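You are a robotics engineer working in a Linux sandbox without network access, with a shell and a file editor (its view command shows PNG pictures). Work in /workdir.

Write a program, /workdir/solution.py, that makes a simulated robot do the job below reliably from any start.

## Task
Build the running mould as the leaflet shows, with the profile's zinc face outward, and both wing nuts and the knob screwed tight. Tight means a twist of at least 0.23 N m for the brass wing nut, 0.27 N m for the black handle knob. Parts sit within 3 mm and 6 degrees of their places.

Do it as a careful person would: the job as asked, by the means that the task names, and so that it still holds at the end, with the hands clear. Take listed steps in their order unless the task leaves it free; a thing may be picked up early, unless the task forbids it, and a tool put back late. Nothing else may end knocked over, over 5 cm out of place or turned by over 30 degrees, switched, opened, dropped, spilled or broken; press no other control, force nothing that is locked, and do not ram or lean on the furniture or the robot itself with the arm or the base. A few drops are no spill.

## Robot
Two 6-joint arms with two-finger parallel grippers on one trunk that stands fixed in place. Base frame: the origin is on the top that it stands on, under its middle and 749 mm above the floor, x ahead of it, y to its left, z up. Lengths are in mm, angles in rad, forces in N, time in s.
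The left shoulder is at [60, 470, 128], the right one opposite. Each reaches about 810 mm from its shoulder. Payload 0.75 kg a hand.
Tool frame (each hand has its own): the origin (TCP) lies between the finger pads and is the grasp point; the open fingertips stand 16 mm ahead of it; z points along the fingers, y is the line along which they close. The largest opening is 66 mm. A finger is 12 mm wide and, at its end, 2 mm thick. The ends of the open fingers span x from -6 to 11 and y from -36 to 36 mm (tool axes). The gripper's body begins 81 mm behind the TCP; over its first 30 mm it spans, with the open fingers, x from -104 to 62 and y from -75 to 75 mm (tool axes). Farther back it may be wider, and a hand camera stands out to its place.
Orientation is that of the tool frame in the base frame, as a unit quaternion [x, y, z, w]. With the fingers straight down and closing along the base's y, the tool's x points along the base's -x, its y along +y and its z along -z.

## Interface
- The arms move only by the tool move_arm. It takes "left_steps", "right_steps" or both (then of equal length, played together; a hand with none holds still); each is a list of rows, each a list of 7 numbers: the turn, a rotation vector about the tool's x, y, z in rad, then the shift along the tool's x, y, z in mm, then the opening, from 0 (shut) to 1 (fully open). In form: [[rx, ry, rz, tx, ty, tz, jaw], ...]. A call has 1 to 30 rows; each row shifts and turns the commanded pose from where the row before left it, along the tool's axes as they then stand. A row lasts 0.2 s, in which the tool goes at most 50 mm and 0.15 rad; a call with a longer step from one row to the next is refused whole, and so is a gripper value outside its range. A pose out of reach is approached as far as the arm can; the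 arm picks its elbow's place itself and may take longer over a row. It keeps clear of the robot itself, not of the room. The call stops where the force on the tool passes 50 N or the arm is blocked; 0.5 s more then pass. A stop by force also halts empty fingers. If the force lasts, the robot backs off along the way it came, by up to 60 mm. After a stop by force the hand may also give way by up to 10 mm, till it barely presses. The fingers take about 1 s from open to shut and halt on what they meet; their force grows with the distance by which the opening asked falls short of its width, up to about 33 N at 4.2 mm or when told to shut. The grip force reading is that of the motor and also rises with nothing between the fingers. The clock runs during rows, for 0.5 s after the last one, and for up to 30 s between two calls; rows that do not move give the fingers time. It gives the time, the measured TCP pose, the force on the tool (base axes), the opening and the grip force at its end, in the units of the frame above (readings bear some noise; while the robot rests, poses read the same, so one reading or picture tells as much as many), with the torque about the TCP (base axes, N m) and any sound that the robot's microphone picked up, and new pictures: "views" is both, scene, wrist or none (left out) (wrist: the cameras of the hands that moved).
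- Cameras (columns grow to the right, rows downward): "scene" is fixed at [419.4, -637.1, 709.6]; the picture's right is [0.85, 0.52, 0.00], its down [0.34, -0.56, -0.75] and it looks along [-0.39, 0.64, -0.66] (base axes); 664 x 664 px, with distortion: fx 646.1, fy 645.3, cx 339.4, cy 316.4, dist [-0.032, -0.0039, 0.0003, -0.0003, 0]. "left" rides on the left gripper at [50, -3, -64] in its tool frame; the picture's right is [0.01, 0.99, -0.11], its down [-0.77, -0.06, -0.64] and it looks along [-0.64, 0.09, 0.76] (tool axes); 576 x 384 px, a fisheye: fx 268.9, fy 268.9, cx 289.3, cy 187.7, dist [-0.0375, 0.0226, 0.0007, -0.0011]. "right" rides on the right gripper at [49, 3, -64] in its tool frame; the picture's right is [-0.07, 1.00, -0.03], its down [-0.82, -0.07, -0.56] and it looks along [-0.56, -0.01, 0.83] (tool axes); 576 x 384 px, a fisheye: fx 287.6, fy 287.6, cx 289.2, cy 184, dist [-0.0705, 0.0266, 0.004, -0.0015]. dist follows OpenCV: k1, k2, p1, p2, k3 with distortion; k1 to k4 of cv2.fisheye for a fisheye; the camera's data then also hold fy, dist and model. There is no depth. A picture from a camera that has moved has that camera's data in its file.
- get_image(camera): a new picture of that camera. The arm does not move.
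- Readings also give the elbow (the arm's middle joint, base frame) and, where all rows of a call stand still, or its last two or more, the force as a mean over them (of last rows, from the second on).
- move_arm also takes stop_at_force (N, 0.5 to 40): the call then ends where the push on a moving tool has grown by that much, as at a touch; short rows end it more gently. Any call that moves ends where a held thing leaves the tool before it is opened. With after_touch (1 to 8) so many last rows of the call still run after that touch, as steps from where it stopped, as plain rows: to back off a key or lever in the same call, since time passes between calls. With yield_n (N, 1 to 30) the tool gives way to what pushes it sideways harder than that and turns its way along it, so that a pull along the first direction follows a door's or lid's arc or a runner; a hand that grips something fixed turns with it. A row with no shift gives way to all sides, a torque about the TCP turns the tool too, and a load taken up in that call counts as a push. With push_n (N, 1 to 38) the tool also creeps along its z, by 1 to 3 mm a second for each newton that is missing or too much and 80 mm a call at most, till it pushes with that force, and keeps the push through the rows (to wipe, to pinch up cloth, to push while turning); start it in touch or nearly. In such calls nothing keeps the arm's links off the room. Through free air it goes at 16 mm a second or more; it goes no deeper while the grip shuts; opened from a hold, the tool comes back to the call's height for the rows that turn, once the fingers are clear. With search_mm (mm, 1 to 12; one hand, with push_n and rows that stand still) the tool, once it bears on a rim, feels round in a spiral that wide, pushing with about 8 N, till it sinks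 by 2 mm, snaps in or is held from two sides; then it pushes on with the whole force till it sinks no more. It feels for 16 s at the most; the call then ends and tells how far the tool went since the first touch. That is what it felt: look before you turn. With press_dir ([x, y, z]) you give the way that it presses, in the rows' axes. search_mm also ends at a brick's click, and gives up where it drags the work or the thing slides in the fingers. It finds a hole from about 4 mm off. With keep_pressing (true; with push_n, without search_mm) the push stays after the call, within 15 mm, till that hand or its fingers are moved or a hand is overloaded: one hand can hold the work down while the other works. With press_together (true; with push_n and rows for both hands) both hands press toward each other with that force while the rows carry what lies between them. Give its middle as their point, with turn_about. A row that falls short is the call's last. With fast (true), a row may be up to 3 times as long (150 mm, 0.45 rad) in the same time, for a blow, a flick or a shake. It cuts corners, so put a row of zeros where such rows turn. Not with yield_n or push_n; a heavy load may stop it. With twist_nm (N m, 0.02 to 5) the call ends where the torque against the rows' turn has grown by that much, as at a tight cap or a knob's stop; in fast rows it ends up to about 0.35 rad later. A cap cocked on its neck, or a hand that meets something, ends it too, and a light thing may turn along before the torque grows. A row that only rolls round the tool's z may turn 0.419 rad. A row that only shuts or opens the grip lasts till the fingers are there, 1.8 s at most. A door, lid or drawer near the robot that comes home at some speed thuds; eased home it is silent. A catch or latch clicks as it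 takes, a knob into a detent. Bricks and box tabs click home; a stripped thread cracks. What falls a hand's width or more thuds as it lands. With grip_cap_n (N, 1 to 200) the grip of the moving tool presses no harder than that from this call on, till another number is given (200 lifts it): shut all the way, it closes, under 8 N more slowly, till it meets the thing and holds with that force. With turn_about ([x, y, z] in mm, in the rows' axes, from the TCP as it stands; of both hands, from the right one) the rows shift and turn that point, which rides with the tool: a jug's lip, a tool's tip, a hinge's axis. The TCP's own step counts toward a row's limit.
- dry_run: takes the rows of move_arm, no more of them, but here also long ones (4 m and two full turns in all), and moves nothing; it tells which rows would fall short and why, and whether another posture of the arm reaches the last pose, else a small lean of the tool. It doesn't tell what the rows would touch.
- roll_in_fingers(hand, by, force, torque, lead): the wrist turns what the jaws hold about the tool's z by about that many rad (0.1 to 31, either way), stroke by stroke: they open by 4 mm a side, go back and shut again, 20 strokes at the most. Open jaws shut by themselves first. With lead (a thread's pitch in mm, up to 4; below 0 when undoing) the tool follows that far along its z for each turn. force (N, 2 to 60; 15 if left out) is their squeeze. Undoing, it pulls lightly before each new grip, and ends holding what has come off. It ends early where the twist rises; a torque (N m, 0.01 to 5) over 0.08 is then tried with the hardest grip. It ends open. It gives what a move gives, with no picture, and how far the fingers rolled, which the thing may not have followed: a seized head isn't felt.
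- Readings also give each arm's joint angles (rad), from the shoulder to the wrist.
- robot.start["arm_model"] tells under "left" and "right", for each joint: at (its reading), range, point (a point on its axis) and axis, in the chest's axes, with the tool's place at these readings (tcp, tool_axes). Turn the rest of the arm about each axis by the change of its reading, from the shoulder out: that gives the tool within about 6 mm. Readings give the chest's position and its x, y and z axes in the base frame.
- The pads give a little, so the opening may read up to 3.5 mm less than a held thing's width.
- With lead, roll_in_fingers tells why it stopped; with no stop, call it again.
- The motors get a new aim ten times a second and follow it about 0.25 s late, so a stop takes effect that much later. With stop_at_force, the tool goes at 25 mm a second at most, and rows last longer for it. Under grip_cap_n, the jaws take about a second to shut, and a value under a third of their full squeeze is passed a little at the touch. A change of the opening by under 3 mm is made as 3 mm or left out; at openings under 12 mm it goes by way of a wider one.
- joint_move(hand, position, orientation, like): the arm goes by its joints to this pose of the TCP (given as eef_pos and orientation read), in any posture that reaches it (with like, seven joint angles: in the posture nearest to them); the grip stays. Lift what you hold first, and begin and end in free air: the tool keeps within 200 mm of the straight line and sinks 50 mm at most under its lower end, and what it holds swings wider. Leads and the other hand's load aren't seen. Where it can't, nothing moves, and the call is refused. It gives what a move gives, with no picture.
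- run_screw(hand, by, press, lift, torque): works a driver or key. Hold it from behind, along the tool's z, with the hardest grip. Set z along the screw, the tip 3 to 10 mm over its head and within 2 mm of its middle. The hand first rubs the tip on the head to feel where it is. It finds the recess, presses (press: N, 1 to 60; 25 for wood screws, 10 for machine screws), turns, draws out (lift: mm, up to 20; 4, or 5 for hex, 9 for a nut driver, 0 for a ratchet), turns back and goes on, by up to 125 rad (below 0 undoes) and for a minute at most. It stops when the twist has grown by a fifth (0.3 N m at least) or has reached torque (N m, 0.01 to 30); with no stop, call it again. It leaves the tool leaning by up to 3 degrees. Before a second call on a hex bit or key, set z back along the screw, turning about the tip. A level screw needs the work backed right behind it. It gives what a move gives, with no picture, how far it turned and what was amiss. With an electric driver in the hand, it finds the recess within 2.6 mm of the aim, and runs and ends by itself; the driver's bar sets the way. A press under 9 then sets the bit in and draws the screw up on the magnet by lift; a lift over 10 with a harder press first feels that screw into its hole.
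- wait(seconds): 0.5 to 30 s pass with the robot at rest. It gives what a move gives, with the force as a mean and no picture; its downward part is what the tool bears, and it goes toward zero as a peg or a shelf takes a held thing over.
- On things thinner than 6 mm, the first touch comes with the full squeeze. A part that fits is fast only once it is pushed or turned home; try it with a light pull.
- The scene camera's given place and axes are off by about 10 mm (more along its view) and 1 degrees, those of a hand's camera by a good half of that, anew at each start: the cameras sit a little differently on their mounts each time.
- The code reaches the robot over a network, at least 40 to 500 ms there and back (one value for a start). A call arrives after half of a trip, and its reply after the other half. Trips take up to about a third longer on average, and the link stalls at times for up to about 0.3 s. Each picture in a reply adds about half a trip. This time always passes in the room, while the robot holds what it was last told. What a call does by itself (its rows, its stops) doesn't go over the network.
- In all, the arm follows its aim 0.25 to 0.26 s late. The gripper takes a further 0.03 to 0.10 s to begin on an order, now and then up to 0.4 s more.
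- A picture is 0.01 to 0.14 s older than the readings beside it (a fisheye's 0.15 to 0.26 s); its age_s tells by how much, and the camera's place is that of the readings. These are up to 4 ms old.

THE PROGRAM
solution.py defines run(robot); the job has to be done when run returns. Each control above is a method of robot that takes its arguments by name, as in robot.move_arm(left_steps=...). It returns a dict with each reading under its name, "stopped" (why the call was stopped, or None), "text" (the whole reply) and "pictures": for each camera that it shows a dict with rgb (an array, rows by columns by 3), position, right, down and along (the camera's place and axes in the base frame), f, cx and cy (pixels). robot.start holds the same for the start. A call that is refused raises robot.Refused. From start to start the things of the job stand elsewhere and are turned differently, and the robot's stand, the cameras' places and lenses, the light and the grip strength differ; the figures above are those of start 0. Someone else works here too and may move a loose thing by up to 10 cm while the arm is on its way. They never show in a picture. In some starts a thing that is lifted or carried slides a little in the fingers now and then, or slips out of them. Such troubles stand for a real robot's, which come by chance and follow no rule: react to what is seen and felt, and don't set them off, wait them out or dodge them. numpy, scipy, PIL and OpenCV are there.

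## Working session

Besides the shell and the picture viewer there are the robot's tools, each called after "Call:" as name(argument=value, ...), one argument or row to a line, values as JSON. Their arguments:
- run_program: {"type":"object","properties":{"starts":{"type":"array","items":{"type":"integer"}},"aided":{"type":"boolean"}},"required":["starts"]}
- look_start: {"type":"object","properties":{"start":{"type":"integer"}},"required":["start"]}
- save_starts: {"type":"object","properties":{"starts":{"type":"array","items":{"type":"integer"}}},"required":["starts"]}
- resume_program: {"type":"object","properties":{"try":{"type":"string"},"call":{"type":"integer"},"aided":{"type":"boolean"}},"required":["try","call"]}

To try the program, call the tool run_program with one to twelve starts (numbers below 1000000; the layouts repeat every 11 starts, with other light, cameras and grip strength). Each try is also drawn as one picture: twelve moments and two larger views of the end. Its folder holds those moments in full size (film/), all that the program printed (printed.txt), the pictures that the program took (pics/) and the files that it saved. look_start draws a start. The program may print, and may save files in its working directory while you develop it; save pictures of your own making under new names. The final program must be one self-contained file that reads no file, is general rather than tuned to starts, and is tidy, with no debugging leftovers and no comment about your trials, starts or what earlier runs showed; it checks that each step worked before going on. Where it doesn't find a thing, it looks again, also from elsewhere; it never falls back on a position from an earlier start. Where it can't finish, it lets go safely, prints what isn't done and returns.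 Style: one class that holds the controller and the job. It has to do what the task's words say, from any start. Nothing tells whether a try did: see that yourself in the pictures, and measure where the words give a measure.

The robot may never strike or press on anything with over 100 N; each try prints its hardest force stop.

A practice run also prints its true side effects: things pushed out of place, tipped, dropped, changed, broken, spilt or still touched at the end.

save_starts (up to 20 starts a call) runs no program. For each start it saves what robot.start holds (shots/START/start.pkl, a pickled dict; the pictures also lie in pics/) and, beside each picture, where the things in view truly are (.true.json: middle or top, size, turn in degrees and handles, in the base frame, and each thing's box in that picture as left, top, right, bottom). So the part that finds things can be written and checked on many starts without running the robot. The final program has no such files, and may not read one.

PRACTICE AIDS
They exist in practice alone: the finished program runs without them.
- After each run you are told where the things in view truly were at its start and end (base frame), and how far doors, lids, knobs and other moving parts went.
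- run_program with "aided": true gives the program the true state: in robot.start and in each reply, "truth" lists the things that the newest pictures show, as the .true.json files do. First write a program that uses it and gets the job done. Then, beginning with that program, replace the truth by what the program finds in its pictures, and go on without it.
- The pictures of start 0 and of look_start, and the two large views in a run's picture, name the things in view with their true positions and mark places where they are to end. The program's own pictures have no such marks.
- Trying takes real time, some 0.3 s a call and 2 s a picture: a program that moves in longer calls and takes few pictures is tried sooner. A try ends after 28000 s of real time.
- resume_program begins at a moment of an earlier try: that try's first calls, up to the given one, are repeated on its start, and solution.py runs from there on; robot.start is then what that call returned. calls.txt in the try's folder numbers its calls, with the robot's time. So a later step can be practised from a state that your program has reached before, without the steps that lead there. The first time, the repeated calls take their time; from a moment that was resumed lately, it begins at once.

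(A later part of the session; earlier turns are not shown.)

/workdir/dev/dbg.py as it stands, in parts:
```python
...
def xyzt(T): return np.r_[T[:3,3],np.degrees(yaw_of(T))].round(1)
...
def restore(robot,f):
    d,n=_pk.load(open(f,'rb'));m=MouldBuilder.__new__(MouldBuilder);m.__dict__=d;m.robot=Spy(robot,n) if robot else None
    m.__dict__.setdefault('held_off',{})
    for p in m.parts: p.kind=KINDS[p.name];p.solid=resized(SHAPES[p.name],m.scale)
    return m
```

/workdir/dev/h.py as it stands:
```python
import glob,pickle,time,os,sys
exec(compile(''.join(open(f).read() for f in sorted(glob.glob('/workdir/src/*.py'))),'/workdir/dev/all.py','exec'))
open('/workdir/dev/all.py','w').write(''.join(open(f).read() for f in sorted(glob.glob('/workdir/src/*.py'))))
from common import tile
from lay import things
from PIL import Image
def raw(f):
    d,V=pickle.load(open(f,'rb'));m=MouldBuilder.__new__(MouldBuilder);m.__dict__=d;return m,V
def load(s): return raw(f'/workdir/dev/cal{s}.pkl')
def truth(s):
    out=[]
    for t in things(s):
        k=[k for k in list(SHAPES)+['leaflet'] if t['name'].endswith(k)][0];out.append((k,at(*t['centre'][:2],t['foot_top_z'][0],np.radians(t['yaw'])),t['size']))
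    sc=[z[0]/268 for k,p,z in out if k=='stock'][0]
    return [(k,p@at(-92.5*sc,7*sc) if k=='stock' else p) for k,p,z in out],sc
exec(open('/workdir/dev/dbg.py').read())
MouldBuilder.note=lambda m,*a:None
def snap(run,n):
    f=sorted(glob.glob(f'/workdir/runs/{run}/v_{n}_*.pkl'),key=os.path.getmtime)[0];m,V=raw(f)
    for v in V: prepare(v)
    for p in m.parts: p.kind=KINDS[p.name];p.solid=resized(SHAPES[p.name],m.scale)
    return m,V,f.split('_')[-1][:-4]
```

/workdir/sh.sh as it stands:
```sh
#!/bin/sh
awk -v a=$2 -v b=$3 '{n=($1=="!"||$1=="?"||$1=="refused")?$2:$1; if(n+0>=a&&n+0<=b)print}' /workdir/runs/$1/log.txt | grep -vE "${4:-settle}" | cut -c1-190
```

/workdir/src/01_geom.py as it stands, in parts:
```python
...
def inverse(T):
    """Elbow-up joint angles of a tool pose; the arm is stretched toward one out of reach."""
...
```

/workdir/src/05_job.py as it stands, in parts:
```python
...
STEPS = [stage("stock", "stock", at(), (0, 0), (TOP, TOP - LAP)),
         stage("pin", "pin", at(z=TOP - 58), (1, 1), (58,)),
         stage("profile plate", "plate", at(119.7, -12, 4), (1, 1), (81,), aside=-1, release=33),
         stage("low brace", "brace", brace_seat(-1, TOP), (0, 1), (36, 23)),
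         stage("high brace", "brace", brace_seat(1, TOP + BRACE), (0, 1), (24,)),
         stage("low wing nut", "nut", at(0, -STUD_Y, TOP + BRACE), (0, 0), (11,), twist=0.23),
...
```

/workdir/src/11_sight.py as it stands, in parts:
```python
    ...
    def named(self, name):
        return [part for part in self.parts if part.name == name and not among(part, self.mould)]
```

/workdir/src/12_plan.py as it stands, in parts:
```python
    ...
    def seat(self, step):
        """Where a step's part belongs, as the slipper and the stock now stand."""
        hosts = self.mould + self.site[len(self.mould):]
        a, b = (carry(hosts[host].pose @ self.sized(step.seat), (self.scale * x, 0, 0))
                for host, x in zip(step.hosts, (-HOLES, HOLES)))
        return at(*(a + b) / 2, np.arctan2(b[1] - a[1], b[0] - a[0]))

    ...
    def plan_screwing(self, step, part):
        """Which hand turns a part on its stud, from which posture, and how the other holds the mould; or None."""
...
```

Call:
run_program(
  starts=[55,56,57,58,59,60,61,62,63,64,65],
  aided=true,
)

```text
start 55: the program ran to its end; ended at 2531 s after 1934 calls; force stops 0; side effects: none; picture: runs/038_start55/film.png
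truly, at the start (base frame, mm): slotted beech slipper middle [87.0, -123.0, 54.0], turned 97.0 degrees; notched pine stock middle [-130.0, 235.0, 54.0], turned 95.0 degrees; zinc profile plate middle [94.0, 183.0, 51.0], turned -91.0 degrees; red-headed locking pin middle [92.0, 68.0, 34.0], turned 139.0 degrees; dark wooden brace middle [77.0, -234.0, -3.0], turned -155.0 degrees; dark wooden brace middle [-25.0, -332.0, -3.0], turned -179.0 degrees; brass wing nut middle [145.0, 43.0, 1.0], turned 103.0 degrees; brass wing nut middle [235.0, 116.0, 1.0], turned 95.0 degrees; black handle knob middle [168.0, 293.0, 20.0], turned 81.0 degrees; slotted wooden block middle [93.0, 168.0, 3.0], turned 89.0 degrees
truly, at the end (base frame, mm): slotted beech slipper middle [223.0, -17.0, 54.0], turned -151.0 degrees; notched pine stock middle [135.0, -58.0, 54.0], turned -151.0 degrees; zinc profile plate middle [106.0, -67.0, 51.0], turned -151.0 degrees; red-headed locking pin middle [224.0, -17.0, 58.0], turned -13.0 degrees; dark wooden brace middle [125.0, -19.0, 86.0], turned -123.0 degrees; dark wooden brace middle [170.0, -99.0, 99.0], turned 2.0 degrees; brass wing nut middle [269.0, -98.0, 115.0], turned -94.0 degrees; brass wing nut middle [178.0, 64.0, 103.0], turned 178.0 degrees; black handle knob middle [72.0, -101.0, 134.0], turned 26.0 degrees
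Mishap: the brace isn't where it should be.
Mishap: the brace isn't where it should be.
Mishap: the brace isn't where it should be.
Mishap: the nut isn't where it should be.
The running mould is built and screwed tight.

start 56: the program ran to its end; ended at 2388 s after 1590 calls; force stops 0; side effects: none; picture: runs/038_start56/film.png
truly, at the start (base frame, mm): slotted beech slipper middle [15.0, -126.0, 52.0], turned 92.0 degrees; notched pine stock middle [-11.0, 195.0, 53.0], turned 84.0 degrees; zinc profile plate middle [118.0, 172.0, 49.0], turned -91.0 degrees; red-headed locking pin middle [116.0, 65.0, 34.0], turned -92.0 degrees; dark wooden brace middle [31.0, -229.0, 0.0], turned 169.0 degrees; dark wooden brace middle [-10.0, -311.0, 0.0], turned -164.0 degrees; brass wing nut middle [188.0, -3.0, 3.0], turned 103.0 degrees; brass wing nut middle [236.0, 223.0, 3.0], turned 90.0 degrees; black handle knob middle [183.0, 315.0, 21.0], turned 42.0 degrees; slotted wooden block middle [118.0, 157.0, 6.0], turned 89.0 degrees
truly, at the end (base frame, mm): slotted beech slipper middle [229.0, 0.0, 52.0], turned -152.0 degrees; notched pine stock middle [148.0, -37.0, 53.0], turned -151.0 degrees; zinc profile plate middle [122.0, -46.0, 49.0], turned -151.0 degrees; red-headed locking pin middle [229.0, -1.0, 56.0], turned 117.0 degrees; dark wooden brace middle [139.0, -1.0, 82.0], turned 57.0 degrees; dark wooden brace middle [180.0, -76.0, 94.0], turned 1.0 degrees; brass wing nut middle [269.0, -75.0, 109.0], turned 80.0 degrees; brass wing nut middle [189.0, 75.0, 97.0], turned 76.0 degrees; black handle knob middle [89.0, -78.0, 126.0], turned -121.0 degrees
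The running mould is built and screwed tight.

start 57: the program ran to its end; ended at 2244 s after 1324 calls; force stops 0; side effects: none; picture: runs/038_start57/film.png
truly, at the start (base frame, mm): slotted beech slipper middle [142.0, 179.0, 58.0], turned -88.0 degrees; notched pine stock middle [241.0, -266.0, 58.0], turned -127.0 degrees; zinc profile plate middle [138.0, -150.0, 55.0], turned 86.0 degrees; red-headed locking pin middle [146.0, -40.0, 39.0], turned -16.0 degrees; dark wooden brace middle [167.0, 275.0, 3.0], turned -5.0 degrees; dark wooden brace middle [198.0, 329.0, 3.0], turned -11.0 degrees; brass wing nut middle [53.0, -82.0, 7.0], turned -100.0 degrees; brass wing nut middle [-19.0, -173.0, 7.0], turned -55.0 degrees; black handle knob middle [9.0, -292.0, 25.0], turned -83.0 degrees; leaflet middle [482.0, -18.0, 125.0], turned -98.0 degrees; slotted wooden block middle [139.0, -135.0, 10.0], turned -94.0 degrees
truly, at the end (base frame, mm): slotted beech slipper middle [305.0, -25.0, 58.0], turned 160.0 degrees; notched pine stock middle [220.0, 11.0, 58.0], turned 161.0 degrees; zinc profile plate middle [195.0, 25.0, 55.0], turned 161.0 degrees; red-headed locking pin middle [305.0, -25.0, 62.0], turned -156.0 degrees; dark wooden brace middle [242.0, 43.0, 89.0], turned -171.0 degrees; dark wooden brace middle [212.0, -41.0, 101.0], turned 133.0 degrees; brass wing nut middle [335.0, 58.0, 105.0], turned 167.0 degrees; brass wing nut middle [276.0, -109.0, 117.0], turned -69.0 degrees; black handle knob middle [148.0, 29.0, 135.0], turned -67.0 degrees
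The running mould is built and screwed tight.

start 58: the program ran to its end; ended at 2210 s after 1320 calls; force stops 0; side effects: horse slipper hangs over the edge; picture: runs/038_start58/film.png
truly, at the start (base frame, mm): slotted beech slipper middle [112.0, -106.0, 56.0], turned 81.0 degrees; notched pine stock middle [-120.0, 204.0, 57.0], turned 87.0 degrees; zinc profile plate middle [109.0, 236.0, 53.0], turned -84.0 degrees; red-headed locking pin middle [120.0, 129.0, 38.0], turned -104.0 degrees; dark wooden brace middle [136.0, -224.0, 3.0], turned -180.0 degrees; dark wooden brace middle [173.0, -287.0, 3.0], turned -169.0 degrees; brass wing nut middle [193.0, 87.0, 7.0], turned 86.0 degrees; brass wing nut middle [234.0, 170.0, 7.0], turned 65.0 degrees; black handle knob middle [173.0, 357.0, 25.0], turned 136.0 degrees; slotted wooden block middle [110.0, 222.0, 9.0], turned 96.0 degrees
truly, at the end (base frame, mm): slotted beech slipper middle [301.0, -19.0, 56.0], turned 179.0 degrees; notched pine stock middle [210.0, -11.0, 57.0], turned 179.0 degrees; zinc profile plate middle [183.0, -6.0, 53.0], turned 179.0 degrees; red-headed locking pin middle [300.0, -19.0, 60.0], turned -75.0 degrees; dark wooden brace middle [219.0, -60.0, 99.0], turned -29.0 degrees; dark wooden brace middle [221.0, 26.0, 87.0], turned 27.0 degrees; brass wing nut middle [299.0, -105.0, 114.0], turned -19.0 degrees; brass wing nut middle [303.0, 68.0, 102.0], turned 68.0 degrees; black handle knob middle [138.0, -17.0, 131.0], turned 143.0 degrees
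Mishap: the brace isn't where it should be.
The running mould is built and screwed tight.

start 59: the program ran to its end; ended at 2142 s after 1273 calls; force stops 0; side effects: none; picture: runs/038_start59/film.png
truly, at the start (base frame, mm): slotted beech slipper middle [168.0, 153.0, 54.0], turned -107.0 degrees; notched pine stock middle [142.0, -214.0, 54.0], turned 107.0 degrees; zinc profile plate middle [224.0, -156.0, 51.0], turned -68.0 degrees; red-headed locking pin middle [262.0, -252.0, 36.0], turned 147.0 degrees; dark wooden brace middle [158.0, 271.0, 3.0], turned 12.0 degrees; dark wooden brace middle [149.0, 342.0, 3.0], turned 11.0 degrees; brass wing nut middle [10.0, -106.0, 6.0], turned -115.0 degrees; brass wing nut middle [-3.0, -208.0, 6.0], turned -81.0 degrees; black handle knob middle [38.0, -285.0, 23.0], turned -61.0 degrees; leaflet middle [453.0, 197.0, 128.0], turned -98.0 degrees; slotted wooden block middle [229.0, -169.0, 9.0], turned 112.0 degrees
truly, at the end (base frame, mm): slotted beech slipper middle [192.0, 28.0, 54.0], turned -120.0 degrees; notched pine stock middle [144.0, -45.0, 54.0], turned -120.0 degrees; zinc profile plate middle [127.0, -65.0, 51.0], turned -120.0 degrees; red-headed locking pin middle [193.0, 27.0, 58.0], turned 27.0 degrees; dark wooden brace middle [119.0, -20.0, 83.0], turned 89.0 degrees; dark wooden brace middle [191.0, -60.0, 94.0], turned 32.0 degrees; brass wing nut middle [265.0, -13.0, 109.0], turned 159.0 degrees; brass wing nut middle [120.0, 69.0, 98.0], turned -138.0 degrees; black handle knob middle [116.0, -108.0, 126.0], turned -27.0 degrees; leaflet middle [453.0, 197.0, 128.0], turned -98.0 degrees; slotted wooden block middle [225.0, -171.0, 9.0], turned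 111.0 degrees
The running mould is built and screwed tight.

start 60: the program ran to its end; ended at 2933 s after 1548 calls; force stops 0; side effects: none; picture: runs/038_start60/film.png
truly, at the start (base frame, mm): slotted beech slipper middle [97.0, -110.0, 52.0], turned 81.0 degrees; notched pine stock middle [-41.0, 232.0, 52.0], turned 113.0 degrees; zinc profile plate middle [54.0, 195.0, 49.0], turned -80.0 degrees; red-headed locking pin middle [71.0, 94.0, 34.0], turned -55.0 degrees; dark wooden brace middle [145.0, -205.0, 1.0], turned -174.0 degrees; dark wooden brace middle [-42.0, -332.0, 1.0], turned 166.0 degrees; brass wing nut middle [90.0, 45.0, 5.0], turned 44.0 degrees; brass wing nut middle [254.0, 150.0, 5.0], turned 95.0 degrees; black handle knob middle [115.0, 212.0, 21.0], turned 73.0 degrees; slotted wooden block middle [57.0, 181.0, 7.0], turned 100.0 degrees
truly, at the end (base frame, mm): slotted beech slipper middle [228.0, -19.0, 52.0], turned -151.0 degrees; notched pine stock middle [149.0, -56.0, 52.0], turned -151.0 degrees; zinc profile plate middle [124.0, -65.0, 49.0], turned -151.0 degrees; red-headed locking pin middle [228.0, -20.0, 55.0], turned 154.0 degrees; dark wooden brace middle [181.0, -93.0, 92.0], turned -179.0 degrees; dark wooden brace middle [141.0, -21.0, 81.0], turned 57.0 degrees; brass wing nut middle [268.0, -91.0, 106.0], turned -159.0 degrees; brass wing nut middle [188.0, 53.0, 95.0], turned -162.0 degrees; black handle knob middle [93.0, -94.0, 123.0], turned -174.0 degrees
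Mishap: the brace has slipped out of the fingers.
Mishap: the fingers don't get round the nut.
Mishap: the fingers don't get round the nut.
Mishap: the fingers don't get round the nut.
The running mould is built and screwed tight.

start 61: the program ran to its end; ended at 2016 s after 1805 calls; force stops 0; side effects: none; picture: runs/038_start61/film.png
truly, at the start (base frame, mm): slotted beech slipper middle [53.0, -131.0, 57.0], turned 110.0 degrees; notched pine stock middle [-66.0, 218.0, 57.0], turned 115.0 degrees; zinc profile plate middle [81.0, 233.0, 54.0], turned -98.0 degrees; red-headed locking pin middle [66.0, 120.0, 37.0], turned 62.0 degrees; dark wooden brace middle [51.0, -254.0, 1.0], turned -179.0 degrees; dark wooden brace middle [-3.0, -334.0, 1.0], turned -179.0 degrees; brass wing nut middle [214.0, 46.0, 5.0], turned 91.0 degrees; brass wing nut middle [192.0, 183.0, 5.0], turned 71.0 degrees; black handle knob middle [239.0, 321.0, 23.0], turned 120.0 degrees; slotted wooden block middle [79.0, 218.0, 7.0], turned 82.0 degrees
truly, at the end (base frame, mm): slotted beech slipper middle [197.0, 45.0, 57.0], turned -130.0 degrees; notched pine stock middle [130.0, -24.0, 57.0], turned -131.0 degrees; zinc profile plate middle [108.0, -42.0, 54.0], turned -131.0 degrees; red-headed locking pin middle [197.0, 44.0, 61.0], turned -70.0 degrees; dark wooden brace middle [107.0, 9.0, 89.0], turned -102.0 degrees; dark wooden brace middle [177.0, -49.0, 101.0], turned 22.0 degrees; brass wing nut middle [127.0, 104.0, 105.0], turned -140.0 degrees; brass wing nut middle [266.0, -14.0, 117.0], turned 158.0 degrees; black handle knob middle [86.0, -86.0, 136.0], turned -69.0 degrees
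The running mould is built and screwed tight.

start 62: the program ran to its end; ended at 3737 s after 2667 calls; force stops 0; side effects: none; picture: runs/038_start62/film.png
truly, at the start (base frame, mm): slotted beech slipper middle [55.0, -169.0, 55.0], turned 79.0 degrees; notched pine stock middle [-29.0, 215.0, 55.0], turned 115.0 degrees; zinc profile plate middle [97.0, 247.0, 52.0], turned -86.0 degrees; red-headed locking pin middle [105.0, 137.0, 36.0], turned 16.0 degrees; dark wooden brace middle [173.0, -238.0, 1.0], turned -178.0 degrees; dark wooden brace middle [42.0, -347.0, 1.0], turned -170.0 degrees; brass wing nut middle [208.0, 123.0, 4.0], turned 100.0 degrees; brass wing nut middle [244.0, 166.0, 4.0], turned 130.0 degrees; black handle knob middle [187.0, 300.0, 22.0], turned 95.0 degrees; slotted wooden block middle [98.0, 232.0, 7.0], turned 94.0 degrees
truly, at the end (base frame, mm): slotted beech slipper middle [206.0, -19.0, 55.0], turned 144.0 degrees; notched pine stock middle [135.0, 42.0, 55.0], turned 144.0 degrees; zinc profile plate middle [115.0, 62.0, 52.0], turned 144.0 degrees; red-headed locking pin middle [206.0, -18.0, 59.0], turned 159.0 degrees; dark wooden brace middle [165.0, 67.0, 86.0], turned -8.0 degrees; dark wooden brace middle [113.0, -5.0, 98.0], turned -64.0 degrees; brass wing nut middle [154.0, -90.0, 114.0], turned -54.0 degrees; brass wing nut middle [258.0, 53.0, 101.0], turned 5.0 degrees; black handle knob middle [72.0, 79.0, 132.0], turned 12.0 degrees
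Mishap: the knob isn't screwed tight.
Mishap: the hands have no room to screw the knob.
Mishap: the hands have no room to screw the knob.
Mishap: the hands have no room to screw the knob.
Mishap: the hands have no room to screw the knob.
Mishap: the hands have no room to screw the knob.
Mishap: the hands have no room to screw the knob.
Mishap: the hands have no room to screw the knob.
Not done: knob.

start 63: the program ran to its end; ended at 2750 s after 1785 calls; force stops 1, the hardest at 61 N; side effects: none; picture: runs/038_start63/film.png
truly, at the start (base frame, mm): slotted beech slipper middle [99.0, -156.0, 54.0], turned 94.0 degrees; notched pine stock middle [-124.0, 128.0, 55.0], turned 93.0 degrees; zinc profile plate middle [58.0, 217.0, 52.0], turned -66.0 degrees; red-headed locking pin middle [101.0, 120.0, 36.0], turned 1.0 degrees; dark wooden brace middle [95.0, -257.0, 2.0], turned -178.0 degrees; dark wooden brace middle [89.0, -332.0, 2.0], turned 179.0 degrees; brass wing nut middle [154.0, 80.0, 6.0], turned 99.0 degrees; brass wing nut middle [205.0, 173.0, 6.0], turned 72.0 degrees; black handle knob middle [72.0, 337.0, 23.0], turned 68.0 degrees; slotted wooden block middle [64.0, 204.0, 8.0], turned 114.0 degrees
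truly, at the end (base frame, mm): slotted beech slipper middle [211.0, -2.0, 54.0], turned -139.0 degrees; notched pine stock middle [140.0, -56.0, 55.0], turned -138.0 degrees; zinc profile plate middle [117.0, -71.0, 52.0], turned -138.0 degrees; red-headed locking pin middle [211.0, -2.0, 58.0], turned -137.0 degrees; dark wooden brace middle [123.0, -23.0, 84.0], turned -111.0 degrees; dark wooden brace middle [180.0, -86.0, 96.0], turned -167.0 degrees; brass wing nut middle [267.0, -66.0, 111.0], turned 92.0 degrees; brass wing nut middle [155.0, 62.0, 99.0], turned -151.0 degrees; black handle knob middle [92.0, -108.0, 128.0], turned 139.0 degrees
Mishap: the nut isn't where it should be.
Mishap: the right arm was stopped on its way.
The running mould is built and screwed tight.

start 64: the program ran to its end; ended at 1880 s after 1274 calls; force stops 0; side effects: none; picture: runs/038_start64/film.png
truly, at the start (base frame, mm): slotted beech slipper middle [38.0, -144.0, 58.0], turned 103.0 degrees; notched pine stock middle [-65.0, 192.0, 59.0], turned 94.0 degrees; zinc profile plate middle [52.0, 234.0, 55.0], turned -110.0 degrees; red-headed locking pin middle [15.0, 132.0, 40.0], turned -169.0 degrees; dark wooden brace middle [94.0, -247.0, 5.0], turned -168.0 degrees; dark wooden brace middle [104.0, -304.0, 5.0], turned -177.0 degrees; brass wing nut middle [185.0, 125.0, 8.0], turned 75.0 degrees; brass wing nut middle [207.0, 219.0, 8.0], turned 127.0 degrees; black handle knob middle [161.0, 377.0, 26.0], turned 91.0 degrees; slotted wooden block middle [47.0, 220.0, 11.0], turned 70.0 degrees
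truly, at the end (base frame, mm): slotted beech slipper middle [185.0, 27.0, 58.0], turned -131.0 degrees; notched pine stock middle [120.0, -38.0, 59.0], turned -131.0 degrees; zinc profile plate middle [98.0, -55.0, 55.0], turned -131.0 degrees; red-headed locking pin middle [185.0, 27.0, 62.0], turned 59.0 degrees; dark wooden brace middle [164.0, -64.0, 101.0], turned 21.0 degrees; dark wooden brace middle [99.0, -6.0, 89.0], turned -103.0 degrees; brass wing nut middle [250.0, -30.0, 116.0], turned 83.0 degrees; brass wing nut middle [119.0, 84.0, 104.0], turned -95.0 degrees; black handle knob middle [78.0, -97.0, 134.0], turned 144.0 degrees
The running mould is built and screwed tight.

start 65: the program ran to its end; ended at 2513 s after 1429 calls; force stops 0; side effects: none; picture: runs/038_start65/film.png
truly, at the start (base frame, mm): slotted beech slipper middle [190.0, 134.0, 59.0], turned -88.0 degrees; notched pine stock middle [210.0, -280.0, 60.0], turned -71.0 degrees; zinc profile plate middle [299.0, -130.0, 56.0], turned 96.0 degrees; red-headed locking pin middle [287.0, -21.0, 41.0], turned -84.0 degrees; dark wooden brace middle [75.0, 245.0, 6.0], turned 11.0 degrees; dark wooden brace middle [234.0, 351.0, 6.0], turned 15.0 degrees; brass wing nut middle [106.0, -183.0, 9.0], turned -116.0 degrees; brass wing nut middle [67.0, -98.0, 9.0], turned -103.0 degrees; black handle knob middle [113.0, -295.0, 27.0], turned -41.0 degrees; leaflet middle [445.0, 41.0, 129.0], turned -78.0 degrees; slotted wooden block middle [298.0, -115.0, 12.0], turned -84.0 degrees
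truly, at the end (base frame, mm): slotted beech slipper middle [196.0, 45.0, 59.0], turned -81.0 degrees; notched pine stock middle [203.0, -46.0, 60.0], turned -81.0 degrees; zinc profile plate middle [203.0, -76.0, 56.0], turned -81.0 degrees; red-headed locking pin middle [196.0, 45.0, 64.0], turned -165.0 degrees; dark wooden brace middle [253.0, -31.0, 102.0], turned 71.0 degrees; dark wooden brace middle [166.0, -43.0, 90.0], turned 127.0 degrees; brass wing nut middle [109.0, 32.0, 106.0], turned -139.0 degrees; brass wing nut middle [283.0, 59.0, 118.0], turned -123.0 degrees; black handle knob middle [221.0, -118.0, 136.0], turned -50.0 degrees
The running mould is built and screwed tight.
```

```bash
cd /workdir; grep -nE 'MISHAP|checkpoint|screwing|skew|tight' runs/038_start62/log.txt | cut -d: -f2- | cut -c1-220 | tail -48
```

```text
  1285 screwing left 0.36 [-0.0 111.2 80.6] 30.00
  1363 skew [0.3 -88.5 165.7 0.5] [165.3 1.1 -0.5]
  1363 == checkpoint before screw t 1411.90 cpu 112
  1363 screwing left 0.36 [0.0 111.2 80.6] 30.00
  1421 tight 15.10 0.12 [0.0 0.0 2.8 4.5 4.4] [170.8 -127.2 72.6]
  1451 skew [1.2 -88.1 166.2 1.7] [165.8 3.0 -0.3]
  1451 screwing left 0.36 [0.0 111.2 80.6] 30.00
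  1534 skew [0.2 -88.5 165.4 0.8] [165.7 1.9 -0.1]
  1570 skew [-0.3 -88.8 166.1 -1.7] [166.2 -1.0 0.2]
  1608 skew [0.8 -89.2 166.2 -0.1] [166.6 0.9 0.5]
  1608 == checkpoint before screw t 1819.10 cpu 123
  1608 screwing left 0.34 [0.0 111.2 80.6] 30.00
  1673 tight 15.10 0.13 [0.0 0.0 3.0 4.0 4.1 4.3 4.4] [171.4 -126.3 74.5]
  1704 skew [0.8 -89.3 166.4 -0.8] [166.3 0.3 0.1]
  1704 == checkpoint low wing nut t 1974.80 cpu 127
  1755 == checkpoint inserted high wing nut t 2032.60 cpu 130
  1762 == checkpoint before screw t 2042.30 cpu 130
  1762 screwing right 0.31 [0.0 -109.0 81.4] 20.00
  1860 tight 15.10 0.09 [0.0 0.0 3.2 4.3 4.3] [285.6 65.5 76.2]
  1871 == checkpoint high wing nut t 2288.70 cpu 133
  1923 == checkpoint inserted knob t 2353.70 cpu 136
  1930 == checkpoint before screw t 2363.50 cpu 137
  1930 screwing right 0.75 [21.2 -77.5 102.1] 20.00
  2122 tight 0.00 0.14 [0.0 0.0 -1.0 1.3 2.2 2.7 2.7 2.6 2.8 2.6 2.6 3.0 2.8 3.2 3.1 3.2 3.4 3.6 3.4 3.6 3.3 3.6 3.3 3.3 3.5 4.3 3.8 4.0 4.0 3.9 4.3 4.1 4.1 4.7 4.3 4.6 3.9 4.1 1.7 2.2 2.8 2.9 2.8 1.2 2.4 2.3 3.0 0.9 1.5
  2289 tight 0.00 0.17 [0.0 0.0 -1.4 1.2 0.8 1.1 1.5 1.2 2.1 3.2 1.3 1.5 2.3 2.6 -0.1 0.3 0.6 2.0 2.0 -0.0 0.7 -0.3 -0.1 0.1 0.4 -0.5 0.9 -0.8 -0.9 -0.4 -0.7 -0.6 -0.5 -0.4 -0.7 -0.9 -0.0 -0.3 -0.8 -0.3 0.1 -0.4 -0.7 -0.
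  2357 MISHAP the knob isn't screwed tight
  2357 == checkpoint mishap t 3104.20 cpu 141
  2399 == checkpoint before screw t 3187.90 cpu 147
  2399 MISHAP the hands have no room to screw the knob
  2399 == checkpoint mishap t 3187.90 cpu 147
  2441 == checkpoint before screw t 3275.20 cpu 152
  2441 MISHAP the hands have no room to screw the knob
  2441 == checkpoint mishap t 3275.20 cpu 152
  2487 == checkpoint before screw t 3374.60 cpu 155
  2487 MISHAP the hands have no room to screw the knob
  2487 == checkpoint mishap t 3374.60 cpu 155
  2532 == checkpoint before screw t 3465.80 cpu 159
  2532 MISHAP the hands have no room to screw the knob
  2532 == checkpoint mishap t 3465.80 cpu 159
  2573 == checkpoint before screw t 3544.30 cpu 162
  2573 MISHAP the hands have no room to screw the knob
  2573 == checkpoint mishap t 3544.30 cpu 162
  2618 == checkpoint before screw t 3640.70 cpu 166
  2618 MISHAP the hands have no room to screw the knob
  2618 == checkpoint mishap t 3640.70 cpu 166
  2661 == checkpoint before screw t 3726.00 cpu 170
  2661 MISHAP the hands have no room to screw the knob
  2661 == checkpoint mishap t 3726.00 cpu 170
```

```bash
cd /workdir && grep -E 'MISHAP' runs/038_start63/log.txt runs/038_start55/log.txt runs/038_start60/log.txt runs/038_start58/log.txt; grep -E 'line|^[0-9]' runs/038_start63/err.txt | awk '{printf "%s ", $NF} END {print ""}'; n=$(grep 'MISHAP the right' runs/038_start63/log.txt | awk '{print $1}'); ./sh.sh 038_start63 $((n-30)) $((n+10)) 'settle|follow'
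```

```text
runs/038_start63/log.txt:  284 MISHAP the nut isn't where it should be
runs/038_start63/log.txt:  566 MISHAP the right arm was stopped on its way
runs/038_start55/log.txt:  759 MISHAP the brace isn't where it should be
runs/038_start55/log.txt:  939 MISHAP the brace isn't where it should be
runs/038_start55/log.txt:  1089 MISHAP the brace isn't where it should be
runs/038_start55/log.txt:  1505 MISHAP the nut isn't where it should be
runs/038_start60/log.txt:  489 MISHAP the brace has slipped out of the fingers
runs/038_start60/log.txt:  975 MISHAP the fingers don't get round the nut
runs/038_start60/log.txt:  1042 MISHAP the fingers don't get round the nut
runs/038_start60/log.txt:  1104 MISHAP the fingers don't get round the nut
runs/038_start58/log.txt:  526 MISHAP the brace isn't where it should be
last): build advance g lay_slipper shift g take straddle sight last): build advance g mount set_on fetch g take check_grip g post_watcher visit glide 
  537 rest True 2 [0.3 -0.5 -0.5]
  537 == checkpoint pin t 642.40 cpu 121
  553 lower [60.2 219.3 42.5] [-0.5 -0.2 2.1]
  554 lower [60.3 219.0 37.0] [-0.2 -0.7 3.5]
  555 lower [60.3 218.7 32.8] [-0.2 -0.9 4.2]
  556 lower [60.3 219.1 27.9] [-0.7 -0.6 4.7]
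  557 lower [60.2 218.9 22.4] [0.4 -0.6 3.1]
  558 lower [60.3 219.4 17.4] [0.4 -1.0 3.4]
  559 lower [60.4 219.0 13.3] [-1.3 0.3 4.3]
  560 lower [60.3 219.4 7.7] [-1.0 -0.9 3.2]
  561 lower [60.5 219.1 2.7] [-0.7 -0.8 4.0]
  562 lower [60.4 219.3 -0.1] [-1.3 -0.5 3.7]
  563 grip 4.30 4.82 33.20
   ! 566 move_arm stopped in row 17 (right hand): the force on the tool passed its limit at 61 N (the readings are from after the stop); the commanded pose is now the measured one
  566 MISHAP the right arm was stopped on its way
  566 == checkpoint mishap t 691.10 cpu 124
  576 TRUE plate [61.0, 217.0, 142.0] yaw -66.00 tilt 0
```

```bash
cd /workdir && ./sh.sh 038_start62 1930 2400 'settle|lower|follow' | cut -c1-150; grep -E '^ +(2122|2289) tight' runs/038_start62/log.txt; sed -n '564,570p' runs/038_start63/calls.txt | cut -c1-300; ./sh.sh 038_start63 566 680 'settle|follow|lower'
```

```text
  1930 rest True 2 [-0.8 -0.5 6.0]
  1930 == checkpoint before screw t 2363.50 cpu 137
  1930 screwing right 0.75 [21.2 -77.5 102.1] 20.00
  1953 grip 24.90 26.11 33.10
  1979 stroke [1.0 0.7 -0.9] 35.00 0.14 [1.1 14.4 6.7] [249.9 49.7 96.5] 2436.60
  1983 stroke [-0.7 0.1 -3.4] 33.90 0.14 [0.6 -2.6 0.3] [249.9 49.6 96.6] 2449.60
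  1987 stroke [0.3 0.7 -4.1] 33.30 0.17 [0.8 10.5 0.8] [249.8 49.8 96.6] 2462.60
  1991 stroke [0.2 0.4 -2.6] 35.00 0.11 [1.1 10.5 -0.5] [249.8 49.8 96.6] 2475.10
  1995 stroke [-0.5 0.4 -1.6] 35.00 0.14 [0.8 -1.2 -0.6] [249.8 49.8 96.6] 2487.60
  1999 stroke [-1.1 0.1 -3.2] 35.00 0.12 [0.1 5.5 -0.7] [249.7 49.6 96.6] 2500.10
  2003 stroke [-0.4 0.1 -0.9] 35.30 0.16 [0.8 6.2 -0.7] [249.7 49.7 96.6] 2512.60
  2007 stroke [-0.1 -0.4 -0.4] 35.60 0.13 [0.9 4.0 0.0] [249.7 49.6 96.6] 2525.10
  2011 stroke [-0.4 -0.3 0.2] 35.60 0.11 [0.9 6.4 0.7] [249.9 49.2 96.7] 2537.80
  2015 stroke [0.6 -0.7 1.1] 35.80 0.26 [1.3 2.3 0.2] [249.9 48.9 96.4] 2552.30
   ! 2019 move_arm stopped in row 7 (right hand): the torque grew by the amount asked; the commanded pose is now the measured one
   ! 2077 move_arm stopped in row 1 (right hand): the held thing left the tool; the commanded pose is now the measured one
  2122 tight 0.00 0.14 [0.0 0.0 -1.0 1.3 2.2 2.7 2.7 2.6 2.8 2.6 2.6 3.0 2.8 3.2 3.1 3.2 3.4 3.6 3.4 3.6 3.3 3.6 3.3 3.3 3.5 4.3 3.8 4.0 4.0 3.9 4.3 4
  2126 stroke [-31.7 2.5 2.7] 32.20 0.14 [-3.3 2.6 2.0] [255.2 52.3 96.4] 2663.50
  2130 stroke [-37.9 4.3 1.3] 31.90 0.19 [-4.9 -10.1 -2.7] [255.7 52.2 96.6] 2677.30
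  2134 stroke [-38.0 4.2 1.5] 32.20 0.18 [-3.8 -5.0 -0.3] [256.1 52.5 96.4] 2691.20
  2138 stroke [-41.8 3.5 0.1] 31.60 0.22 [-4.0 -11.6 -3.3] [257.7 52.9 96.4] 2706.60
  2142 stroke [-43.2 5.9 -0.5] 32.50 0.21 [-5.5 3.3 1.9] [258.2 53.0 96.7] 2721.80
  2146 stroke [-42.9 5.3 0.9] 31.90 0.22 [-6.0 -4.8 -0.6] [258.2 53.5 96.6] 2737.10
  2150 stroke [-42.8 4.9 1.8] 32.20 0.23 [-5.6 -2.3 0.9] [258.5 53.6 96.4] 2752.80
  2154 stroke [-44.1 6.1 -0.1] 32.50 0.22 [-6.4 8.2 3.9] [259.4 53.5 96.7] 2768.50
  2158 stroke [-42.6 4.7 1.8] 32.20 0.24 [-5.1 -9.1 -3.1] [260.1 53.7 96.6] 2783.90
  2162 stroke [-45.1 5.5 1.0] 31.60 0.26 [-6.1 -7.1 -1.0] [259.1 53.8 96.5] 2798.40
   ! 2166 move_arm stopped in row 3 (right hand): the torque grew by the amount asked; the commanded pose is now the measured one
   ! 2194 move_arm stopped in row 1 (right hand): the held thing left the tool; the commanded pose is now the measured one
  2289 tight 0.00 0.17 [0.0 0.0 -1.4 1.2 0.8 1.1 1.5 1.2 2.1 3.2 1.3 1.5 2.3 2.6 -0.1 0.3 0.6 2.0 2.0 -0.0 0.7 -0.3 -0.1 0.1 0.4 -0.5 0.9 -0.8 -0.9 -0
  2293 stroke [-30.1 -0.5 1.4] 31.90 0.28 [-5.7 -16.3 -3.7] [255.9 55.5 96.8] 2925.80
  2297 stroke [-31.4 0.9 0.9] 32.20 0.30 [-7.8 -5.1 0.4] [256.7 55.9 96.7] 2941.20
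  2301 stroke [-32.7 2.2 -0.2] 32.20 0.25 [-6.6 1.6 2.7] [257.8 56.3 96.9] 2955.50
  2305 stroke [-31.0 0.5 0.0] 31.40 0.27 [-5.7 -7.7 -0.8] [257.3 56.0 97.1] 2970.50
  2309 stroke [-31.1 0.4 0.3] 32.20 0.30 [-6.4 -9.2 -1.3] [256.7 55.8 97.2] 2985.00
  2313 stroke [-31.0 0.5 -0.4] 31.40 0.31 [-6.3 -3.2 1.1] [256.3 55.5 97.5] 2999.50
  2317 stroke [-31.8 1.3 -0.1] 31.40 0.30 [-7.5 0.1 2.3] [255.9 55.7 97.4] 3014.00
  2321 stroke [-32.9 2.5 0.4] 31.60 0.30 [-7.5 -0.3 2.4] [256.7 55.8 97.6] 3029.90
  2325 stroke [-33.4 1.8 0.5] 31.90 0.29 [-7.1 -5.2 0.5] [256.6 55.9 97.7] 3045.60
  2336 TRUE slipper [206.0, -19.0, 55.0] yaw 144.00 tilt 0
  2336 TRUE stock [135.0, 42.0, 55.0] yaw 144.00 tilt 0
  2336 TRUE plate [115.0, 62.0, 52.0] yaw 144.00 tilt 0
  2336 TRUE pin [206.0, -18.0, 59.0] yaw 159.00 tilt 0
  2336 TRUE brace [165.0, 67.0, 86.0] yaw -8.00 tilt 0
  2336 TRUE brace [113.0, -5.0, 98.0] yaw -64.00 tilt 0
  2336 TRUE nut [154.0, -90.0, 114.0] yaw -54.00 tilt 0
  2336 TRUE nut [258.0, 53.0, 101.0] yaw 5.00 tilt 0
  2336 TRUE knob [72.0, 79.0, 132.0] yaw 12.00 tilt 0
  2336 TRUE block [104.0, 236.0, 7.0] yaw 96.00 tilt 0
  2338 rest False 2 [-3.5 2.5 -1.3]
  2357 rest False 4 [-1.2 -3.2 -0.8]
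  2357 MISHAP the knob isn't screwed tight
  2357 == checkpoint mishap t 3104.20 cpu 141
  2380 find slipper True [206.3 -19.7 -5.4 143.8]
  2380 relocated slipper [206.3 -19.7 -5.4 143.8]
  2399 rest True 4 [0.2 0.1 -0.2]
  2399 == checkpoint before screw t 3187.90 cpu 147
  2399 MISHAP the hands have no room to screw the knob
  2399 == checkpoint mishap t 3187.90 cpu 147
  2122 tight 0.00 0.14 [0.0 0.0 -1.0 1.3 2.2 2.7 2.7 2.6 2.8 2.6 2.6 3.0 2.8 3.2 3.1 3.2 3.4 3.6 3.4 3.6 3.3 3.6 3.3 3.3 3.5 4.3 3.8 4.0 4.0 3.9 4.3 4.1 4.1 4.7 4.3 4.6 3.9 4.1 1.7 2.2 2.8 2.9 2.8 1.2 2.4 2.3 3.0 0.9 1.5 1.0 2.2 2.0 0.9 0.1 -0.1 0.4 0.6 0.1 -0.2 -0.2 -0.0 -0.5 -0.8 -0.4 -0.2 -0.5 -0.6 -0.4 -0.4 -0.8 -0.2 -0.6 -0.2 -0.3 -0.5 -1.2 -0.5 -0.5 -0.6 -0.7 -0.8 -0.7 -0.4 -0.5 -0.5 -0.6 -0.4 -0.8 -0.5 -0.9 -0.5 -0.4 -0.3 -0.4 -0.7 -0.2 -0.5 -0.4 -0.4 -0.1 -0.6 -0.4 -0.2] [255.9 51.7 96.7]
  2289 tight 0.00 0.17 [0.0 0.0 -1.4 1.2 0.8 1.1 1.5 1.2 2.1 3.2 1.3 1.5 2.3 2.6 -0.1 0.3 0.6 2.0 2.0 -0.0 0.7 -0.3 -0.1 0.1 0.4 -0.5 0.9 -0.8 -0.9 -0.4 -0.7 -0.6 -0.5 -0.4 -0.7 -0.9 -0.0 -0.3 -0.8 -0.3 0.1 -0.4 -0.7 -0.3 -0.7 -0.5 -0.8 -0.2 -0.4 0.3 -0.3 -0.6 -0.4 -0.6 -0.3 -0.5 -0.5 -0.7 -0.8 -0.8 -0.5 -0.6 -0.9 -0.9 -0.8 -0.7 -0.6 -0.7 -0.9 -1.3 -1.1 -0.7 -0.5 -0.6 -0.5 -0.8 -0.7 -0.5 -0.9 -0.3 -1.0 -0.9 -0.9 -0.5 -0.6 -0.8 -0.7 -1.0 -0.4 -0.7 -0.3 -0.3 -0.4 0.1 -0.5 -0.1 -0.4 -0.2 -0.5 0.0 -0.3 -0.3 -0.0 -0.3 -0.2 -0.3 -0.7 -0.4 -0.9 -0.5 -0.3 -0.1 -0.4 -0.5 0.0 -0.2 -0.3 -0.8 -0.4 -0.2 -0.3 -0.3 -0.4] [253.1 55.2 96.9]
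564 677.2 s move_arm
565 687.2 s move_arm
566 691.1 s move_arm
567 692.0 s joint_move
568 694.3 s move_arm
569 695.2 s joint_move
570 702.1 s move_arm
   ! 566 move_arm stopped in row 17 (right hand): the force on the tool passed its limit at 61 N (the readings are from after the stop); the commanded pose is now the measured one
  566 MISHAP the right arm was stopped on its way
  566 == checkpoint mishap t 691.10 cpu 124
  576 TRUE plate [61.0, 217.0, 142.0] yaw -66.00 tilt 0
  590 relocated slipper [214.4 -0.6 -3.4 -139.8]
  593 watcher True [-185.1 74.3 -104.8]
  605 watcher True [61.5 154.9 -62.4]
  607 TRUE plate [117.0, -65.0, 143.0] yaw -139.00 tilt 1
  609 off [0.2 -1.5 90.8 0.2 -0.9 89.8] [4.7 -4.2 3.8]
  615 TRUE plate [117.0, -66.0, 122.0] yaw -139.00 tilt 1
  617 off [0.9 1.0 71.2 0.9 0.2 69.7] [2.7 -10.3 -4.8]
  627 TRUE plate [117.0, -66.0, 85.0] yaw -139.00 tilt 0
  629 off [0.6 1.0 33.7 0.6 0.5 31.5] [10.1 -9.6 -3.2]
  629 == checkpoint inserted profile plate t 804.10 cpu 129
  634 TRUE stock [145.0, -56.0, 55.0] yaw -137.00 tilt 0
  634 TRUE plate [122.0, -71.0, 52.0] yaw -137.00 tilt 0
  636 rest True 2 [-0.1 3.2 -0.9 -0.2 -2.1 -1.7]
  636 == checkpoint profile plate t 814.50 cpu 131
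  655 grip 24.00 25.06 33.10
  658 TRUE brace [95.0, -257.0, 47.0] yaw -179.00 tilt 0
  658 sunk -1.11
  658 take brace None right tilt 0.00 0.15
  664 watcher True [-78.6 -114.0 -62.7]
  666 TRUE brace [125.0, -20.0, 131.0] yaw -111.00 tilt 0
  668 off [-1.2 -1.5 46.1 -1.2 -1.9 46.6] [-8.4 -13.3 -1.9]
  674 TRUE brace [126.0, -21.0, 125.0] yaw -111.00 tilt 1
  676 off [-0.2 -0.1 41.3 -0.2 -1.1 40.6] [0.6 -9.8 -5.6]
```

```bash
cd /workdir; grep -E 'TRUE (slipper|knob|block)|site' runs/038_start62/log.txt; cd dev; python3 - <<'EOF'
from h import *
m=restore(None,'/workdir/runs/038_start62/ck_1930.pkl')
m.meets_base=lambda a,q:False
k=m.named('knob')[0];pl=m.plan_screwing(STEPS[7],k);T=m.seat(STEPS[7])@pl.start;print(xyzt(T),inverse(inv(pl.arm.base)@T),pl.arm.errors[0])
EOF
cd ..; sed -n '2012,2030p;2074,2080p;2120,2130p' runs/038_start62/calls.txt | tr '\n' ';'; ls runs/038_start62/film
```

```text
  10 TRUE slipper [55.0, -169.0, 55.0] yaw 79.00 tilt 0
  10 TRUE knob [187.0, 300.0, 22.0] yaw 95.00 tilt 0
  10 TRUE block [98.0, 232.0, 7.0] yaw 94.00 tilt 0
  130 site [230.0 -30.0 -5.5 150.0]
  161 TRUE slipper [56.0, -168.0, 97.0] yaw 79.00 tilt 0
  165 TRUE slipper [227.0, -29.0, 92.0] yaw 150.00 tilt 0
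  177 TRUE slipper [229.0, -30.0, 55.0] yaw 150.00 tilt 0
  1895 TRUE knob [189.0, 302.0, 68.0] yaw 95.00 tilt 0
  1904 TRUE knob [86.0, 58.0, 154.0] yaw -116.00 tilt 0
  1912 TRUE knob [86.0, 58.0, 148.0] yaw -116.00 tilt 1
  1921 TRUE knob [86.0, 57.0, 137.0] yaw -116.00 tilt 0
  2336 TRUE slipper [206.0, -19.0, 55.0] yaw 144.00 tilt 0
  2336 TRUE knob [72.0, 79.0, 132.0] yaw 12.00 tilt 0
  2336 TRUE block [104.0, 236.0, 7.0] yaw 96.00 tilt 0
[ 85.8  56.  147.8 -31. ] [ 1.52  0.65  0.87  0.    1.63 -1.08] [-0.01  0.    0.    0.    0.01 -0.04]
2012 2539.2 s move_arm;2013 2541.6 s move_arm;2014 2543.1 s move_arm;2015 2552.3 s move_arm;2016 2553.7 s move_arm;2017 2556.1 s move_arm;2018 2557.5 s move_arm;2019 2561.2 s move_arm;2020 2562.6 s move_arm;2021 2563.4 s move_arm;2022 2564.3 s move_arm;2023 2565.1 s move_arm;2024 2565.9 s move_arm;2025 2566.7 s move_arm;2026 2567.6 s move_arm;2027 2568.4 s move_arm;2028 2569.2 s move_arm;2029 2570.0 s move_arm;2030 2570.8 s move_arm;2074 2607.3 s move_arm;2075 2608.7 s move_arm;2076 2609.5 s move_arm;2077 2611.3 s move_arm;2078 2612.1 s move_arm;2079 2613.2 s move_arm;2080 2614.0 s move_arm;2120 2647.7 s move_arm;2121 2648.5 s move_arm;2122 2649.3 s move_arm;2123 2650.8 s move_arm;2124 2653.4 s move_arm;2125 2654.8 s move_arm;2126 2663.5 s move_arm;2127 2664.9 s move_arm;2128 2667.3 s move_arm;2129 2668.7 s move_arm;2130 2677.3 s move_arm;00_0s.png
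01_71s.png
02_200s.png
03_386s.png
04_725s.png
05_999s.png
06_1233s.png
07_1684s.png
08_2304s.png
09_2833s.png
10_3310s.png
11_3737s.png
```

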